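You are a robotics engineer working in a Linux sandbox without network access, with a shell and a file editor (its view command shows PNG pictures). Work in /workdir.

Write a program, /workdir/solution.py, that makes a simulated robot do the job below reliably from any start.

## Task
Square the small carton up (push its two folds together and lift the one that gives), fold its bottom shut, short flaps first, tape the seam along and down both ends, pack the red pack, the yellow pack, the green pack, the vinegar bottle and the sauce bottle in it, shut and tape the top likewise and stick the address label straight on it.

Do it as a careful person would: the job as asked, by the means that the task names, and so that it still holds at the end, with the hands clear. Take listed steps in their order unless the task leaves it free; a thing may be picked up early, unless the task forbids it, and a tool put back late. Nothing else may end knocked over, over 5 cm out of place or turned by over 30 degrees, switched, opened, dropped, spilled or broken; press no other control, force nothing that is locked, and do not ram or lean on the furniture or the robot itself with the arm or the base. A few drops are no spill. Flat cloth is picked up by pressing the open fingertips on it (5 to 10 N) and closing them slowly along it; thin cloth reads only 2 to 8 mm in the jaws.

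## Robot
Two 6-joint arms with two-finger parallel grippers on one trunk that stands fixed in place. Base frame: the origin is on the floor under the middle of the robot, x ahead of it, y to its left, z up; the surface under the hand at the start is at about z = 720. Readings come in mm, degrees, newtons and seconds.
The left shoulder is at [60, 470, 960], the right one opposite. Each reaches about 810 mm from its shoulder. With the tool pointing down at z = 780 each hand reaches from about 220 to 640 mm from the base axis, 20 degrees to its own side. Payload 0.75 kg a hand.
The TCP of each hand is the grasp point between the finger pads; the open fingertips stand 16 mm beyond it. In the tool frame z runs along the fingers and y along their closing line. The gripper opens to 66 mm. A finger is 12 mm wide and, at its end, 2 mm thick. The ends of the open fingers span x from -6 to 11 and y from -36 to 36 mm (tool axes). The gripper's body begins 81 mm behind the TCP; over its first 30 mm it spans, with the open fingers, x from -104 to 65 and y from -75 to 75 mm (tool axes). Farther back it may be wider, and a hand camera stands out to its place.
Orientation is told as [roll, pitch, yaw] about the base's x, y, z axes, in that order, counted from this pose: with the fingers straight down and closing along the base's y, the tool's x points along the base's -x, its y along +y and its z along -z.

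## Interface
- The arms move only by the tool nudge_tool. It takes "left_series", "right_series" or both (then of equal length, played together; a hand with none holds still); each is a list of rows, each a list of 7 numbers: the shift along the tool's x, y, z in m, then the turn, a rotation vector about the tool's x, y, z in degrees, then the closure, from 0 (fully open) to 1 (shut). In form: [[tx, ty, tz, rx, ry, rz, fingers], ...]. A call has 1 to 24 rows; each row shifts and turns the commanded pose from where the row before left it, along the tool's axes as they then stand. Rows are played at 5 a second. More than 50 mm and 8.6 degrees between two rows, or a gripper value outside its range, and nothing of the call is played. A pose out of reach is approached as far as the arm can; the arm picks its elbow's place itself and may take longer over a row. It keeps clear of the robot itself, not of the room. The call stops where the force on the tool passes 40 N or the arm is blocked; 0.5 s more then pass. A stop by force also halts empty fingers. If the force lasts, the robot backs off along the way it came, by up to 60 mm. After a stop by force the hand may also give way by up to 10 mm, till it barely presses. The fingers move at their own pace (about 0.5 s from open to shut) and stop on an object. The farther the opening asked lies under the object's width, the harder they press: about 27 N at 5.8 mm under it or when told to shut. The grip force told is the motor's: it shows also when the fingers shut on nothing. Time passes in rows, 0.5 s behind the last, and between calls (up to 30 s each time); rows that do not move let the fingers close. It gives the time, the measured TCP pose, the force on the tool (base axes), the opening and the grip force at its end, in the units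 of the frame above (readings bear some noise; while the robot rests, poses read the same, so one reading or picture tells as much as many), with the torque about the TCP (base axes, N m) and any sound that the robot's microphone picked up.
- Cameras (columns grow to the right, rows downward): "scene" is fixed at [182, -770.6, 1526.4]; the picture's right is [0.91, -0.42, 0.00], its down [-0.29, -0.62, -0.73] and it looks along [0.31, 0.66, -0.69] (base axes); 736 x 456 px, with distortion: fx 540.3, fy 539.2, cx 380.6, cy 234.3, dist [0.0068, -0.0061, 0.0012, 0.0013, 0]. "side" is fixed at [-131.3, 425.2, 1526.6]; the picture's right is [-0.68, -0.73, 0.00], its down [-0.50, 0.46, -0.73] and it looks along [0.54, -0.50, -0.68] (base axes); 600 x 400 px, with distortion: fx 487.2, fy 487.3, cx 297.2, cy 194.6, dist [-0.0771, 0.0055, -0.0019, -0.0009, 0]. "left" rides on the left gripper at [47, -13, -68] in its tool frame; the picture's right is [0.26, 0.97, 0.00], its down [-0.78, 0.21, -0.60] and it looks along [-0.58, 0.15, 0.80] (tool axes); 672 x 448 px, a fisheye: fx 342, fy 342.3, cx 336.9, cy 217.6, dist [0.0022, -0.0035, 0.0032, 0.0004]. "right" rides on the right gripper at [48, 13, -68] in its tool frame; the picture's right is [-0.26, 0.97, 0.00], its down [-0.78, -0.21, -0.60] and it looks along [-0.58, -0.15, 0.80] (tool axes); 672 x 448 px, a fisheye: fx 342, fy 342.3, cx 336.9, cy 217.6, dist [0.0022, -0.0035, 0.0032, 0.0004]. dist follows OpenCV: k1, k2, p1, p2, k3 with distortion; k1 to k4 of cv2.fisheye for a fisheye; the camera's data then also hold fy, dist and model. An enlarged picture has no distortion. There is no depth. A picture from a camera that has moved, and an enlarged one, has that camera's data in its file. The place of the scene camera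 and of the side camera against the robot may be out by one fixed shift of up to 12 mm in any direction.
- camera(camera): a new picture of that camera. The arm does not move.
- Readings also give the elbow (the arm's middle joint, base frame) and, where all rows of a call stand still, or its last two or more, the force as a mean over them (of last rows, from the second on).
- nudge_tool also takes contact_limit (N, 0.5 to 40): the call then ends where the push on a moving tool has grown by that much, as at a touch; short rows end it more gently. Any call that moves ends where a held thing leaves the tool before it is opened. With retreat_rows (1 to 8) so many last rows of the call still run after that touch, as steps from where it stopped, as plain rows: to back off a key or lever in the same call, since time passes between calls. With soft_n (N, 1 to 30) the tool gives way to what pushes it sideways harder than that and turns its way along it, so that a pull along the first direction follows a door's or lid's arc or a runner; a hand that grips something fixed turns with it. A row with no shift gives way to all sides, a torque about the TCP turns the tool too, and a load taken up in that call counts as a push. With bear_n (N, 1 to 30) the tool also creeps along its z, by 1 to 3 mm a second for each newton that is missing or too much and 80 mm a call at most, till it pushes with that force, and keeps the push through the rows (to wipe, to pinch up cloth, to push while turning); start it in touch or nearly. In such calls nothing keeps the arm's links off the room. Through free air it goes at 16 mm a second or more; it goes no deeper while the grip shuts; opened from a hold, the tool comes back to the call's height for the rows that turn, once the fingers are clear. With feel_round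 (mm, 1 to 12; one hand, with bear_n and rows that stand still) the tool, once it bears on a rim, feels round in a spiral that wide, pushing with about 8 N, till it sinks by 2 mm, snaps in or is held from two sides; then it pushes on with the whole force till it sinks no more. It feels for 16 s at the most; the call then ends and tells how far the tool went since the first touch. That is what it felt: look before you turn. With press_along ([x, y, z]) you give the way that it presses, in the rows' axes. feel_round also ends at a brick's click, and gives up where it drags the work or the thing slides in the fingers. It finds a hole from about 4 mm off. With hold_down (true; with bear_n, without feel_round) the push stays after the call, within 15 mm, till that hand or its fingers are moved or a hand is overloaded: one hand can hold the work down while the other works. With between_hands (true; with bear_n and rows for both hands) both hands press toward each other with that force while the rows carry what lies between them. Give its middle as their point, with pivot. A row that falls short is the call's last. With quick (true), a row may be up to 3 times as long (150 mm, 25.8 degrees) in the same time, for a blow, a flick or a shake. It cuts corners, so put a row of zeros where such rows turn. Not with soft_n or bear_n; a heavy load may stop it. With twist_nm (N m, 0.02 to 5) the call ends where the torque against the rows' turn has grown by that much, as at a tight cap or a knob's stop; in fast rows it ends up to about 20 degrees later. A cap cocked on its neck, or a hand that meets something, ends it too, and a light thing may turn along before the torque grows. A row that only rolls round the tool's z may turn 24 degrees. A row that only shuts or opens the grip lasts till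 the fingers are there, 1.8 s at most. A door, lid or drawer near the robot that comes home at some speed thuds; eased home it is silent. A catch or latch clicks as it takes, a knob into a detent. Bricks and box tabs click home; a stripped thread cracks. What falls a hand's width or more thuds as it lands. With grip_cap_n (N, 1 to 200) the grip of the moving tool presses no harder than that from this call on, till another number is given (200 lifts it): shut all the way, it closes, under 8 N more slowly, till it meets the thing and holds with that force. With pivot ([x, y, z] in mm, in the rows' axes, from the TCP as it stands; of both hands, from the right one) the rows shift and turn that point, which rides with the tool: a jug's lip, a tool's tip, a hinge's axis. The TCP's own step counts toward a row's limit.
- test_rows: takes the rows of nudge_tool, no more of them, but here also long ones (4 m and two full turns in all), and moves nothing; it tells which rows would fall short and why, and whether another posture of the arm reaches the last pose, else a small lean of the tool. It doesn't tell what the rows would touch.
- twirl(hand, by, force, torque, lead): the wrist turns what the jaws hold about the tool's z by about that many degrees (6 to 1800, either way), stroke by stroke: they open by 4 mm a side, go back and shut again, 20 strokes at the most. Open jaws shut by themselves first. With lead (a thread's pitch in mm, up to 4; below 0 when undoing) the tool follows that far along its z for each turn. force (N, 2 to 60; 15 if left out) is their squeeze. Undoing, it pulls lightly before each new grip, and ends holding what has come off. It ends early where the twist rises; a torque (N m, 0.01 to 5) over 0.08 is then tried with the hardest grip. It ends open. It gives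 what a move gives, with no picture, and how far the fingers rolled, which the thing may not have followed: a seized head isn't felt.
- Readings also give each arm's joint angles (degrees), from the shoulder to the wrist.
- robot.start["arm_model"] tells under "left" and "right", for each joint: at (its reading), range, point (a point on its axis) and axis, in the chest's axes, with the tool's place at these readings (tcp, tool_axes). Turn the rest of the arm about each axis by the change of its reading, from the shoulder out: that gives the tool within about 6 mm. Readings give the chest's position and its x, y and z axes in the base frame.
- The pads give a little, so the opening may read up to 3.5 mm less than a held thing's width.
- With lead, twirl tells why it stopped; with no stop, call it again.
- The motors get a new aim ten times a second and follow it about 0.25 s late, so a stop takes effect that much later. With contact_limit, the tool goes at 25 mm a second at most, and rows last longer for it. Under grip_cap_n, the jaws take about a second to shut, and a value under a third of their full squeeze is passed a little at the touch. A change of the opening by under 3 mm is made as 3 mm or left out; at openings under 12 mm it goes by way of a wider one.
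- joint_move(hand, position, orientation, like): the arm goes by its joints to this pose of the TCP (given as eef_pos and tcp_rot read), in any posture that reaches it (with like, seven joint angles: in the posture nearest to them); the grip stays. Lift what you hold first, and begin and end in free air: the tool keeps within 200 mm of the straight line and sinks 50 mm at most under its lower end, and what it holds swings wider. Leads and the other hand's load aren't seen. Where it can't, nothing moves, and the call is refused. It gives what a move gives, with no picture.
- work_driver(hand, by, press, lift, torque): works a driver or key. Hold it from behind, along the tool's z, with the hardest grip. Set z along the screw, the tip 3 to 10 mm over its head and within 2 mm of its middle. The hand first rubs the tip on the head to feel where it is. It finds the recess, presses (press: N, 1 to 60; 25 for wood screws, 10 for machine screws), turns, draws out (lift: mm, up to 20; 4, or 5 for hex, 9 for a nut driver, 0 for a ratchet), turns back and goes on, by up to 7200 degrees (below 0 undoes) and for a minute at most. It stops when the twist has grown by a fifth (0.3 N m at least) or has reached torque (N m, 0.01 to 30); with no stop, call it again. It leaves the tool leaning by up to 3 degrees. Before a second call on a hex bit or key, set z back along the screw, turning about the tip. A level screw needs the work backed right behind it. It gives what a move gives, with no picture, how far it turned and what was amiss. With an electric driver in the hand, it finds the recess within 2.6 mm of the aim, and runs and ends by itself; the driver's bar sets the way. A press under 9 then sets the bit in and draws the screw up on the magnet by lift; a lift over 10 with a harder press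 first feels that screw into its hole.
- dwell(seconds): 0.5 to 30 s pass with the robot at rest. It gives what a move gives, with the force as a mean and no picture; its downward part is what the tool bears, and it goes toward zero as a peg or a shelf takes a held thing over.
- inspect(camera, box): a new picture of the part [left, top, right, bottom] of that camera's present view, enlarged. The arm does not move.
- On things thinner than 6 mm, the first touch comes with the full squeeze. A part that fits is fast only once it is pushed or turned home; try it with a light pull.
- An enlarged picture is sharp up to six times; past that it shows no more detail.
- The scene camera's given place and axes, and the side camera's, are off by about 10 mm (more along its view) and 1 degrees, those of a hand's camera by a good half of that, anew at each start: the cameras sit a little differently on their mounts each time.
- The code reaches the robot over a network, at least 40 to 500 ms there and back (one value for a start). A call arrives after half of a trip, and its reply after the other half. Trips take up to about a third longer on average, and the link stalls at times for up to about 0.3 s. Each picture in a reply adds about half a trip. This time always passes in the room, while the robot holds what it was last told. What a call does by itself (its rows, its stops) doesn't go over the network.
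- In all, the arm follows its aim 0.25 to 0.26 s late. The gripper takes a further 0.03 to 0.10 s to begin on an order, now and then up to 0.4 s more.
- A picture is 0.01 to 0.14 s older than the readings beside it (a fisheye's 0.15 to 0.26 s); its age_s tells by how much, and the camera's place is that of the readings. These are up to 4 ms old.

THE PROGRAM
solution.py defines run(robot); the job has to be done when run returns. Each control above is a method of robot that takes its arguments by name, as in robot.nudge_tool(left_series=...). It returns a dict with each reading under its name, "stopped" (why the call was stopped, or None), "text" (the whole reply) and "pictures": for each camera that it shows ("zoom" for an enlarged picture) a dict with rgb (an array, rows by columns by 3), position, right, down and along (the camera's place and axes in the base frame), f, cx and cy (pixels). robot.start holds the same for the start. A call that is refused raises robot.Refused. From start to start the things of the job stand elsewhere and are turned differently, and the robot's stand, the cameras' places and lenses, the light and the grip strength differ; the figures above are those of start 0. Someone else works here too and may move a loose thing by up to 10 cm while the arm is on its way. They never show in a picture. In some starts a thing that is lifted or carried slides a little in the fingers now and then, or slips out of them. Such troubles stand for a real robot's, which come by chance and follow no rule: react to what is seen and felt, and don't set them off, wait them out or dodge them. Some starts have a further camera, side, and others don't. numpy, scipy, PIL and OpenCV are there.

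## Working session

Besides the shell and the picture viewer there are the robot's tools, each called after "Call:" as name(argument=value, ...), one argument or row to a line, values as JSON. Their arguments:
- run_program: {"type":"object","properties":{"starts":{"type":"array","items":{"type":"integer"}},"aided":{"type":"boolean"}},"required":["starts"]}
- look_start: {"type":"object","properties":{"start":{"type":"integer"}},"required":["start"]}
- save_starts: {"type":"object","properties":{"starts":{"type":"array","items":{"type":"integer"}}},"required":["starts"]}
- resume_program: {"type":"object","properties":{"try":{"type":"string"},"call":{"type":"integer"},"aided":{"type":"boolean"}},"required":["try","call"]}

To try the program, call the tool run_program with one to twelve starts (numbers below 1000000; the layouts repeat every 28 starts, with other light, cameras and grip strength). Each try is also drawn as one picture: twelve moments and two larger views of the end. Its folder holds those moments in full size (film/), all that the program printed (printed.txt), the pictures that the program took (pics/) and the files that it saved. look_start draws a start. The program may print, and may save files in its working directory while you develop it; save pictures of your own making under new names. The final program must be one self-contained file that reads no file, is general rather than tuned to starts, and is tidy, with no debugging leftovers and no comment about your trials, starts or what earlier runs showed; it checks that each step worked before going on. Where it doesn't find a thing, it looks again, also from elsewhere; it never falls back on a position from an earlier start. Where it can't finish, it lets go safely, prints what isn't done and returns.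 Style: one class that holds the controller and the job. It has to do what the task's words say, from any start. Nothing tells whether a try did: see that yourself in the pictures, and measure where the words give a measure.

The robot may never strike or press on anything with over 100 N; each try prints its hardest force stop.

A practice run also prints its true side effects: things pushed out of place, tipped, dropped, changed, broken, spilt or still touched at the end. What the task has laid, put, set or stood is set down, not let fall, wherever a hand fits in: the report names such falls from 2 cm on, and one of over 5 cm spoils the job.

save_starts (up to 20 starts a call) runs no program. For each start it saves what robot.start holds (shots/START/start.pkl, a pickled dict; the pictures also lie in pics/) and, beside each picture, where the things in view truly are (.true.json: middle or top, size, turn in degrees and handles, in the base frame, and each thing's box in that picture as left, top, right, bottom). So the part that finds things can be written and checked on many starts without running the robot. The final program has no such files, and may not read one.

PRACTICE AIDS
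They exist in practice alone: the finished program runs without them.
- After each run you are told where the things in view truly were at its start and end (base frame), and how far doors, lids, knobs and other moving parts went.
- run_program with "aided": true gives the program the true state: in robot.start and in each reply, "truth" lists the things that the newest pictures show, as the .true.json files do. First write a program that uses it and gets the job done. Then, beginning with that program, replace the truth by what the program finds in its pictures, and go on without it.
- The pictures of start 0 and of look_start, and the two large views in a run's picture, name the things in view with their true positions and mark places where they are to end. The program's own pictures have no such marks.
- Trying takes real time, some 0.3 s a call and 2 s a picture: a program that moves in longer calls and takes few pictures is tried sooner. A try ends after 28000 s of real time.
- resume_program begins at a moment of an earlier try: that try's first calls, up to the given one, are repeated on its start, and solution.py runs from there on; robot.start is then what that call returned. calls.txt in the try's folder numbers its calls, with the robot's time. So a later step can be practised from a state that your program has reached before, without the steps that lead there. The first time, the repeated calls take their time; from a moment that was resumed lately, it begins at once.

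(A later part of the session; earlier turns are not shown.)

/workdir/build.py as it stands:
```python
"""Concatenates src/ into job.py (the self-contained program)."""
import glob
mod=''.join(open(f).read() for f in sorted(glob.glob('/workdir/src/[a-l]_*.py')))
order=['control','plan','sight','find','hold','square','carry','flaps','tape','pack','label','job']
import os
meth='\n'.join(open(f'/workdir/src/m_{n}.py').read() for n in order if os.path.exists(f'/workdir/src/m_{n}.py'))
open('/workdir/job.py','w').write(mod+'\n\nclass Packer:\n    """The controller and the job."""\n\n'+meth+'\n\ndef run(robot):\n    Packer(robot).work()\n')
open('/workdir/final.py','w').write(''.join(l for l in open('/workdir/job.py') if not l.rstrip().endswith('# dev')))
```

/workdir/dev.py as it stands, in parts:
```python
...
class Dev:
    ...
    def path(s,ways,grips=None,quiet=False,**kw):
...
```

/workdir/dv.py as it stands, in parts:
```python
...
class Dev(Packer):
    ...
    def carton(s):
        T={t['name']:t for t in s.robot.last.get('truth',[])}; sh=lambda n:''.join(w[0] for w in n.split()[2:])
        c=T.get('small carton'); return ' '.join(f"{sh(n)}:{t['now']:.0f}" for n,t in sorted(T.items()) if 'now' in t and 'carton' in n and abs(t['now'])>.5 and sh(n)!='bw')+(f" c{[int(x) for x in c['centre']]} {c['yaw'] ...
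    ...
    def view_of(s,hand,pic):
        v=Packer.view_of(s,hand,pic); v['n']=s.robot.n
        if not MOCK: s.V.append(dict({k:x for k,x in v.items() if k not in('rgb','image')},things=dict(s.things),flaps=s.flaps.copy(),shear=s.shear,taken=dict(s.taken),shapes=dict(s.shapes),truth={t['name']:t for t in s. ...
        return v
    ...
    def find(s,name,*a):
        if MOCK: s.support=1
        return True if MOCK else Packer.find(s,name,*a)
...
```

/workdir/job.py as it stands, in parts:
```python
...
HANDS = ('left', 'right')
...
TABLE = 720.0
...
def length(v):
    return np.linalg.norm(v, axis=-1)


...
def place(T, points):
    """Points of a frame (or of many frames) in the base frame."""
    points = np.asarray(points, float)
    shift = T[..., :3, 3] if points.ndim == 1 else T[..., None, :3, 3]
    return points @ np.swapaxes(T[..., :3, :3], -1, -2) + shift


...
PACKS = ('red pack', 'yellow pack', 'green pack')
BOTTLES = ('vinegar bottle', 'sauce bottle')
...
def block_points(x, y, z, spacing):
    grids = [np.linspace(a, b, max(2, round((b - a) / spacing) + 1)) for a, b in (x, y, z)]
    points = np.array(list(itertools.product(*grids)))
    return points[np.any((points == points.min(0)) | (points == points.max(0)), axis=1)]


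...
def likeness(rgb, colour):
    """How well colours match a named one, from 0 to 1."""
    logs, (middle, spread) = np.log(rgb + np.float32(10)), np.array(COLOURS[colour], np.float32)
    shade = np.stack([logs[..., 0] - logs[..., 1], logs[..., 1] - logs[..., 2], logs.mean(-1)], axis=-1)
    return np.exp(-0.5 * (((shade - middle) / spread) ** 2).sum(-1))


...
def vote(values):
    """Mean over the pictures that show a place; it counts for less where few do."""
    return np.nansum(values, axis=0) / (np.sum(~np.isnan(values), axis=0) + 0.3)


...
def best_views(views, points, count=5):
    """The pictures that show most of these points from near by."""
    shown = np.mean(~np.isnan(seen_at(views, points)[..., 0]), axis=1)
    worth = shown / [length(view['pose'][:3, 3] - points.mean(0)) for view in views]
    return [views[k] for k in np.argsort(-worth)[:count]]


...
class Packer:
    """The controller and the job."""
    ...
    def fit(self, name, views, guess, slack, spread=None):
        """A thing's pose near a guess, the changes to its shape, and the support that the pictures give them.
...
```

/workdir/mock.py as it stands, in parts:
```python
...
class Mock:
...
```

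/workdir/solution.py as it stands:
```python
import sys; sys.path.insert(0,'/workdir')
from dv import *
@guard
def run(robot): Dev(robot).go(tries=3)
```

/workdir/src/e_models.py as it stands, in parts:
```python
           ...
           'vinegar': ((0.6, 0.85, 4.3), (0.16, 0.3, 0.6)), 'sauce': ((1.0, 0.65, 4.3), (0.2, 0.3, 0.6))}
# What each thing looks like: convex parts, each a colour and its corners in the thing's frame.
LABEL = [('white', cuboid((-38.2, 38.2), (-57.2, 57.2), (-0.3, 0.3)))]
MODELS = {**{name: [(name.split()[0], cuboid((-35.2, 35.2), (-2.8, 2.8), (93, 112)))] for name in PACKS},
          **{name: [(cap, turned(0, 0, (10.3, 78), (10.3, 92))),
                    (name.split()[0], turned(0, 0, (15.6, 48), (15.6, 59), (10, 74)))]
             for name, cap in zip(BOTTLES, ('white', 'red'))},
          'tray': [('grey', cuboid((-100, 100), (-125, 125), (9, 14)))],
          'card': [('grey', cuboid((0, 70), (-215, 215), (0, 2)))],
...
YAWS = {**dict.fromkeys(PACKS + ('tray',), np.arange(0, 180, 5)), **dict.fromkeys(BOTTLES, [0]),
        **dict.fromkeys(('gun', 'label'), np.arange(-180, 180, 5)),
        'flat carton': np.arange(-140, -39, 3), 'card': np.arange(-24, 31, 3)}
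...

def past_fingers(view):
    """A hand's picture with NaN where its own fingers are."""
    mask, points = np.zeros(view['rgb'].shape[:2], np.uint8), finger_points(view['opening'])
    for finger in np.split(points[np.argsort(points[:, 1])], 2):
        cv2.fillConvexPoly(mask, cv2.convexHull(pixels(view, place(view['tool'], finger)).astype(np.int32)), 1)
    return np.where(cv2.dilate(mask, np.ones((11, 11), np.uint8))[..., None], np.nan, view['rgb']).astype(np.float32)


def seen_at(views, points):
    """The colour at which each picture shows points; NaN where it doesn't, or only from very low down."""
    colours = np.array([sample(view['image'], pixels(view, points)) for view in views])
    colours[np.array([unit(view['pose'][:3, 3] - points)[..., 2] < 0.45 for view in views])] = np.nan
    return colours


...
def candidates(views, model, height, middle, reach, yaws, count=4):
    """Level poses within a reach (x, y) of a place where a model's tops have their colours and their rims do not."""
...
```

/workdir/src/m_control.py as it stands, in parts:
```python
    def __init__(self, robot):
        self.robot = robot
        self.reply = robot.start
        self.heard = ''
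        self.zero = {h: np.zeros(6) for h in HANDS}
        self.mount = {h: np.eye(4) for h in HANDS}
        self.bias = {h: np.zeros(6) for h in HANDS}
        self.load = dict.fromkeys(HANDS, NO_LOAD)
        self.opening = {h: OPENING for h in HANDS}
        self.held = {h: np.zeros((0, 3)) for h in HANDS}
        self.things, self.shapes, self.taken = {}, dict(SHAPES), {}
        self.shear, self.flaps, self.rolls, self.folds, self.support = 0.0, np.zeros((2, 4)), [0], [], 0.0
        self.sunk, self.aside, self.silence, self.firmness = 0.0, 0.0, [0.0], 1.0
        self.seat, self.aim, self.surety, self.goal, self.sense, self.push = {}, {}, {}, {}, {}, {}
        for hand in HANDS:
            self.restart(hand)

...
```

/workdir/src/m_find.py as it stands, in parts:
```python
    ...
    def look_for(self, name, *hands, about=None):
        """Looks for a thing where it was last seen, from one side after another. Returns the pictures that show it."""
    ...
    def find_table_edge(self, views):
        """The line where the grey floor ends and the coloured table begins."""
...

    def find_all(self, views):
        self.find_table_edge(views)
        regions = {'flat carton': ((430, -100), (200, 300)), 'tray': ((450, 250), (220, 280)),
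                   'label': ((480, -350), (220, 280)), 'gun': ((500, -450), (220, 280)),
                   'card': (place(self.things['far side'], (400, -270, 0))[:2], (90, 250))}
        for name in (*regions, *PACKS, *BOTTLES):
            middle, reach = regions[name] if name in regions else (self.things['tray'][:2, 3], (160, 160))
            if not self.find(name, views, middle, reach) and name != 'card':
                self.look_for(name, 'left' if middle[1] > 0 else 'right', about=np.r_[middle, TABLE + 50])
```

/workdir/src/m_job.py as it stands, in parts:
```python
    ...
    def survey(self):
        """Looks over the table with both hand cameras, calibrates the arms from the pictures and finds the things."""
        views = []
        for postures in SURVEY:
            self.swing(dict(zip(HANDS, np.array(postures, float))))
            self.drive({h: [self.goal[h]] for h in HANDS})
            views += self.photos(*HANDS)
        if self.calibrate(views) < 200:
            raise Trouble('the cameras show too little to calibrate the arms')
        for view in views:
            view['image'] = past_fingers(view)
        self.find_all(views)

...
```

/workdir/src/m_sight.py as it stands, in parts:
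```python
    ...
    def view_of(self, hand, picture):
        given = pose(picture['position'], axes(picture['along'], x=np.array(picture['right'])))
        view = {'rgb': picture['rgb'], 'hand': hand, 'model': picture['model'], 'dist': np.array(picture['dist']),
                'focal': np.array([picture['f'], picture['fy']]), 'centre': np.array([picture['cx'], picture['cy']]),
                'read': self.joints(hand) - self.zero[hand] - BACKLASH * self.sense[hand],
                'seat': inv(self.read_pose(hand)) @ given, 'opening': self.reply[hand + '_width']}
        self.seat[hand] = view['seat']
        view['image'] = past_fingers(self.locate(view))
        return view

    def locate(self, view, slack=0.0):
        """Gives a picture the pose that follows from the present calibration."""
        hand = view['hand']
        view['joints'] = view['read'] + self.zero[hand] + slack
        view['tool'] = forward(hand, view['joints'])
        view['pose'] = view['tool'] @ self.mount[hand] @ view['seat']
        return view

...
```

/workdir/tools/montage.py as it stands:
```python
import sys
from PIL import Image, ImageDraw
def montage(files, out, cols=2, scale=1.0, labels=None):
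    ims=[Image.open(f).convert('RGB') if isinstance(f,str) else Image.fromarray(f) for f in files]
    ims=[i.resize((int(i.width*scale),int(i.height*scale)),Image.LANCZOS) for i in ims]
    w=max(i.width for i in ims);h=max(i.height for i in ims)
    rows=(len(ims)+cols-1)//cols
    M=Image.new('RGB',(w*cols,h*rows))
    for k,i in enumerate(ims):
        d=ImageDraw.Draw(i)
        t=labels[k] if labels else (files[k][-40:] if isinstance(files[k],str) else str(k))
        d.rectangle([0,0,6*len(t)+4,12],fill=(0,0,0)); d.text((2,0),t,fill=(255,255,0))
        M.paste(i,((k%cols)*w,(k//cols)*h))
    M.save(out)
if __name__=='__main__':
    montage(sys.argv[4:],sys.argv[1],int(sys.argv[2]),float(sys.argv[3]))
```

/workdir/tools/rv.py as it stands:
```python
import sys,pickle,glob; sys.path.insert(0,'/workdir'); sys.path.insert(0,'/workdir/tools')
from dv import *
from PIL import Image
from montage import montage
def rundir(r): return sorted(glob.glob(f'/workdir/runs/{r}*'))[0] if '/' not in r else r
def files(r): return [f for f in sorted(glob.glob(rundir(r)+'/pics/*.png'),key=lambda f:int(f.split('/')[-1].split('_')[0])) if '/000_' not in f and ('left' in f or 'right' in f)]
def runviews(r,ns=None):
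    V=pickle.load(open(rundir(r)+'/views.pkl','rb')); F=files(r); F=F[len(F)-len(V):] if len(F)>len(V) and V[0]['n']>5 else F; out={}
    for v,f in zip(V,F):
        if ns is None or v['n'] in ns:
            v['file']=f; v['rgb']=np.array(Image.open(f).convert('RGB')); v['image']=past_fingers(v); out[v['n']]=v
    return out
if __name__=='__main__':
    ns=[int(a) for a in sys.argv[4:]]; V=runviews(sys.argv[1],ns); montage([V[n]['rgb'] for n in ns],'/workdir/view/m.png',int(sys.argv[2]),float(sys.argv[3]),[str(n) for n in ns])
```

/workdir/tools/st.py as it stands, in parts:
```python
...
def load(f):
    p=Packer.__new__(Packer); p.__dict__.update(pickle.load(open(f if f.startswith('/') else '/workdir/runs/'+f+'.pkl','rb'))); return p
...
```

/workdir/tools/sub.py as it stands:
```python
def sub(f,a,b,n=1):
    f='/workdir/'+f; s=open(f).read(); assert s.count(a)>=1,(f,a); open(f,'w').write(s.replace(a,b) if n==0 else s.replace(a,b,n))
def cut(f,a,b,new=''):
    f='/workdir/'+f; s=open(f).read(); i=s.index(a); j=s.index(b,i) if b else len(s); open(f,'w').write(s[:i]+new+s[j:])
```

```bash
cd /workdir; python3 - <<'E'
import sys,re; sys.path.insert(0,'tools')
from sub import sub,cut
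sub('src/e_models.py','''def past_fingers(view):
    """A hand's picture with NaN where its own fingers are."""
''','''def past_fingers(view, gains=1):
    """A hand's picture, balanced by gains where it is not blown out, with NaN where its own fingers are."""
''')
sub('src/e_models.py',"""    return np.where(cv2.dilate(mask, np.ones((11, 11), np.uint8))[..., None], np.nan, view['rgb']).astype(np.float32)""",
"""    rgb = np.where(view['rgb'] > 250, 255, np.minimum(view['rgb'] * gains, 255))
    return np.where(cv2.dilate(mask, np.ones((11, 11), np.uint8))[..., None], np.nan, rgb).astype(np.float32)""")
sub('src/m_sight.py',"past_fingers(self.locate(view))","past_fingers(self.locate(view), self.gains[hand])")
sub('src/m_control.py',"        self.bias = {","        self.gains = {h: np.ones(3) for h in HANDS}\n        self.bias = {")
sub('src/m_job.py',"view['image'] = past_fingers(view)","view['image'] = past_fingers(view, self.gains[view['hand']])")
cut('src/m_find.py',"    def find_all",None,'''    def balance(self, views):
        """Takes each camera's colour cast out of its pictures, by the colour that it gives the flat carton."""
        points = place(self.things['flat carton'], block_points((-150, 150), (-110, 110), (9, 9), 40))
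        for hand in HANDS:
            own = [view for view in views if view['hand'] == hand]
            self.gains[hand] = self.gains[hand] * CARD_RGB / np.nanmedian(seen_at(own, points), axis=(0, 1))
            for view in own:
                view['image'] = past_fingers(view, self.gains[hand])

    def find_all(self, views):
        def search(name, middle, reach):
            if not self.find(name, views, middle, reach):
                self.look_for(name, 'left' if middle[1] > 0 else 'right', about=np.r_[middle, TABLE + 50])

        search('flat carton', (430, -100), (200, 300))
        self.balance(views)
        self.find_table_edge(views)
        self.find('card', views, place(self.things['far side'], (400, -270, 0))[:2], (90, 250))
        for name, middle in (('tray', (450, 250)), ('label', (480, -350)), ('gun', (500, -450))):
            search(name, middle, (220, 280))
        for name in PACKS + BOTTLES:
            search(name, self.things['tray'][:2, 3], (160, 160))
''')
sub('src/e_models.py',"# What each thing looks like","CARD_RGB = np.array([200, 166, 118])\n# What each thing looks like")
sub('tools/rv.py',"v['image']=past_fingers(v)","v['image']=past_fingers(v,v.get('gains',1))")
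sub('dv.py',"things=dict(s.things),flaps","gains=s.gains[hand],things=dict(s.things),flaps")
E
python3 build.py; grep -n "def look_for" -A8 src/m_find.py | head -4; cat > /tmp/wb2.py <<'E'
import sys; sys.path.insert(0,'/workdir/tools')
from rv import *
import mock,io,contextlib
np.set_printoptions(precision=2)
for r in sys.argv[1:]:
    ns=[v['n'] for v in pickle.load(open(r+'/views.pkl','rb'))[:16]]; V=list(runviews(r,ns).values())
    p=Packer(mock.Mock(0)); sup={}
    def adopt(name,T,c,s,p=p): sup[name]=s; return Packer.adopt(p,name,T,c,s)
    p.adopt=adopt; p.look_for=lambda *a,**k:None
    try: p.find_all(V)
    except KeyError as e: print('lost',e)
    W=pickle.load(open(r+('/s1.pkl' if os.path.exists(r+'/s1.pkl') else '/sx.pkl'),'rb'))['things']
    print(r[-3:],*['%.2f'%(p.gains[h].mean()) for h in HANDS],*[f"{n[:3]}{s*100:.0f}"+(f"!{length((p.things[n]-W[n])[:2,3]):.0f}" if n in W and n in p.things and length((p.things[n]-W[n])[:2,3])>4 else '') for n,s in sup.items()],'edge %.0f'%(p.things['far side']-W['far side'])[0,3])
E
export OMP_NUM_THREADS=1; time (ls -d runs/104_start* runs/102_start{2,9,22,23} | sed 's#^#/workdir/#' | xargs -P2 -n4 python3 /tmp/wb2.py 2>&1 | grep -v Warn)
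```

```text
69:    def look_for(self, name, *hands, about=None):
70-        """Looks for a thing where it was last seen, from one side after another. Returns the pictures that show it."""
71-        size, middle = self.shapes[name]
72-        target, views = place(self.things[name], middle) if about is None else about, []
rt2 1.15 1.15 fla46 car23 tra42 lab51 gun35 red39 yel29 gre47 vin26 sau34 edge 0
t22 1.26 1.32 fla48 car30 tra49 lab50 gun37 red48 yel34 gre47 vin30 sau29 edge 0
t23 1.15 1.23 fla47 car28 tra39 lab46 gun33 red43 yel28 gre44 vin31 sau28 edge 0
rt9 1.08 1.01 fla55 car26 tra47 lab51 gun35 red51 yel38 gre49 vin31 sau31 edge 0
115 1.04 1.18 fla41 car28 tra48 lab43 gun32 red53 yel41 gre38 vin29 sau32 edge 0
116 1.23 0.99 fla45 car23 tra40 lab45 gun36 red41 yel27 gre36 vin30 sau32 edge 0
122 1.08 0.79 fla47 car25 tra39 lab43 gun34 red45 yel29 gre46 vin30 sau36 edge 0
125 1.01 1.20 fla51 car29 tra53 lab51 gun34 red49 yel42 gre43 vin31 sau24 edge 0
126 1.27 1.23 fla44 car26 tra50 lab51 gun31 red42 yel31 gre48 vin31 sau25 edge 0
127 1.01 0.92 fla44 car26 tra41 lab44 gun33 red51 yel33 gre44 vin30 sau31 edge 0
130 0.93 0.84 fla42 car21 tra37 lab42 gun34 red47 yel40 gre45 vin29 sau29 edge 0
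131 1.01 0.90 fla49 car26 tra48 lab43 gun36 red47 yel33 gre49 vin30 sau32 edge 2
132 1.05 1.06 fla50 car26!10 tra46 lab44 gun33 red42 yel22 gre34 vin32 sau28 edge 0
136 1.10 0.96 fla48 car23!9 tra38 lab48 gun31 red45 yel28 gre41 vin26 sau32 edge 0
138 1.23 1.03 fla45 car28 tra41 lab51 gun36 red44 yel39 gre48 vin29 sau31 edge 0
139 0.86 1.06 fla44 car22 tra33 lab46 gun33 red42 yel25!110 gre45 vin24 sau31 edge 0
real	2m15.220s
user	4m15.828s
sys	0m3.060s
```

```bash
cd /workdir; sed -i 's/CARD_RGB = np.array(\[200, 166, 118\])/CARD_RGB = np.array([188, 156, 111])/' src/e_models.py; python3 build.py; grep -h "yellow" runs/104_start*/log.txt | cut -c1-100 | tail -3; cat > /tmp/y.py <<'E'
import sys; sys.path.insert(0,'/workdir/tools')
from rv import *
import mock
for r in sys.argv[1:]:
    ns=[v['n'] for v in pickle.load(open(r+'/views.pkl','rb'))[:16]]; V=list(runviews(r,ns).values())
    p=Packer(mock.Mock(0)); S=pickle.load(open(r+('/s1.pkl' if os.path.exists(r+'/s1.pkl') else '/sx.pkl'),'rb')); p.things=dict(S['things']); p.balance(V); t=S['_T']['yellow pack']['centre']
    G=candidates(V,MODELS['yellow pack'],726,t[:2],(160,160),YAWS['yellow pack'],6)
    print(r[-3:],*[f"{length(T[:2,3]-t[:2]):.0f}:{s:.2f}" for g in G for T,_,s in [p.fit('yellow pack',V,g,5)]])
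E
python3 /tmp/y.py runs/104_start{139,132,116,122,136} runs/102_start23 2>&1 | grep -v Warn
```

```text
   saw yellow pack [36, 40, 41] 0.29 at [446 327 725] 14 err [ 3.6 -2.2 -1. ] -0.9
   saw yellow pack [36, 40, 41] 0.31 at [348 218 724] 145 err [ 4.1 -5.6 -1.9] -1.8
   saw yellow pack [36, 40, 41] 0.27 at [587 378 723] 129 err [  5.1 104.   -3.5] 0.1
139 6:0.26 6:0.25 197:0.17 101:0.22 159:0.13 189:0.17
132 7:0.21 24:0.15 21:0.13 39:0.13 43:0.10 92:0.10
116 4:0.25 21:0.18 179:0.07 56:0.10 203:0.06 154:0.07
122 7:0.31 21:0.18 18:0.21 188:0.07 223:0.18 208:0.14
136 220:0.11 4:0.29 203:0.11 24:0.19 178:0.11 19:0.21
t23 4:0.28 20:0.16 25:0.16 98:0.12 37:0.13 98:0.11
```

```bash
cd /workdir; cat > /tmp/y2.py <<'E'
import sys; sys.path.insert(0,'/workdir/tools')
from rv import *
import mock
np.set_printoptions(precision=2)
def sh(c): l=np.log(c+10); return np.stack([l[...,0]-l[...,1],l[...,1]-l[...,2],l.mean(-1)],-1)
A={k:[] for k in('top','face','cloth','body')}
for r in sorted(glob.glob('/workdir/runs/10[24]_start*')):
    if r[-3:] in('139','115'): continue
    ns=[v['n'] for v in pickle.load(open(r+'/views.pkl','rb'))[:16]]; V=list(runviews(r,ns).values())
    p=Packer(mock.Mock(0)); S=pickle.load(open(r+'/s1.pkl','rb')); p.things=dict(S['things']); p.balance(V); T=p.things['yellow pack']
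    B=best_views(V,place(T,MODELS['yellow pack'][0][1]))
    for k,P in (('top',place(T,[(x,0,111) for x in range(-25,26,10)])),('face',place(T,[(x,0,101) for x in range(-25,26,10)])),('body',place(T,[(x,0,z) for x in (-15,0,15) for z in (25,40)])),('cloth',place(p.things['flat carton'],[(x,y,0) for x in(-220,220) for y in(0,50,100)]))):
        A[k]+=list(sh(seen_at(B,P)).reshape(-1,3))
for k,a in A.items(): print(k,*np.nanpercentile(np.array(a),[10,50,90],axis=0).T)
E
python3 /tmp/y2.py 2>&1 | grep -v Warn
```

```text
top [0.01 0.09 0.16] [0.53 0.69 0.86] [5.12 5.26 5.34]
face [0.1  0.22 0.27] [0.69 0.96 1.18] [4.3  4.65 5.25]
cloth [0.09 0.11 0.22] [0.31 1.08 2.12] [4.17 4.81 4.96]
body [-0.01  0.09  0.2 ] [0.03 0.18 0.41] [4.37 4.77 5.02]
```

```bash
cd /workdir; cat > /tmp/y.py <<'E'
import sys; sys.path.insert(0,'/workdir/tools')
from rv import *
import mock
for r in sys.argv[1:]:
    ns=[v['n'] for v in pickle.load(open(r+'/views.pkl','rb'))[:16]]; V=list(runviews(r,ns).values())
    p=Packer(mock.Mock(0)); S=pickle.load(open(r+('/s1.pkl' if os.path.exists(r+'/s1.pkl') else '/sx.pkl'),'rb')); p.things=dict(S['things']); p.balance(V); t=S['_T']['yellow pack']['centre']
    G=candidates(V,MODELS['yellow pack'],726,t[:2],(160,160),YAWS['yellow pack'],6); o=[]
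    for g in G:
        T,_,s=p.fit('yellow pack',V,g,5); part=place(T,MODELS['yellow pack'][0][1]); P=part.mean(0)+0.6*(part-part.mean(0))
        m=vote(likeness(seen_at(V,P),'yellow')).mean(); b=vote(likeness(seen_at(V,place(T,[(x,0,z) for x in(-20,0,20) for z in(20,45,70)])),'yellow')).mean()
        o.append((length(T[:2,3]-t[:2])<12,s,m,b))
    o=np.array(o); k=o[:,0]>0; f=lambda a:' '.join('%.2f'%x for x in a[(a[:,1]*np.maximum(a[:,2]-a[:,3],0)).argmax(),1:]) if len(a) else '-'
    print(r[-3:],f(o[k]),'|',f(o[~k]))
E
export OMP_NUM_THREADS=1; ls -d runs/104_start* runs/102_start{2,9,22,23} | xargs -P2 -n8 python3 /tmp/y.py 2>&1 | grep -v Warn | paste - -
```

```text
126 0.33 0.48 0.13 | 0.12 0.54 0.15	127 0.35 0.51 0.14 | 0.29 0.43 0.16
130 0.39 0.51 0.17 | 0.27 0.43 0.16	131 0.32 0.51 0.17 | 0.23 0.38 0.14
132 0.21 0.27 0.09 | 0.10 0.38 0.07	136 0.29 0.42 0.12 | 0.21 0.49 0.19
138 0.35 0.41 0.08 | 0.23 0.35 0.10	139 0.26 0.37 0.06 | 0.22 0.40 0.09
rt2 0.30 0.49 0.07 | 0.23 0.57 0.12	t22 0.35 0.33 0.05 | 0.22 0.25 0.06
t23 0.28 0.39 0.13 | 0.11 0.55 0.21	rt9 0.39 0.45 0.11 | 0.19 0.39 0.12
115 0.43 0.64 0.28 | 0.22 0.50 0.19	116 0.25 0.28 0.10 | 0.18 0.24 0.07
122 0.31 0.33 0.10 | 0.21 0.36 0.12	125 0.43 0.60 0.22 | 0.35 0.47 0.19
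```

```bash
cd /workdir && wc -l src/*.py && cat solution.py | tail -20 && ls runs | tail -15
```

```text
   183 src/a_base.py
    48 src/b_const.py
    78 src/c_optics.py
    96 src/d_shapes.py
   215 src/e_models.py
   187 src/m_carry.py
   174 src/m_control.py
   124 src/m_find.py
   128 src/m_flaps.py
    71 src/m_hold.py
    59 src/m_job.py
   117 src/m_label.py
    90 src/m_pack.py
   119 src/m_plan.py
   122 src/m_sight.py
   161 src/m_square.py
   125 src/m_tape.py
  2097 total
import sys; sys.path.insert(0,'/workdir')
from dv import *
@guard
def run(robot): Dev(robot).go(tries=3)
102_start8
102_start9
103_start17
104_start115
104_start116
104_start122
104_start125
104_start126
104_start127
104_start130
104_start131
104_start132
104_start136
104_start138
104_start139
```

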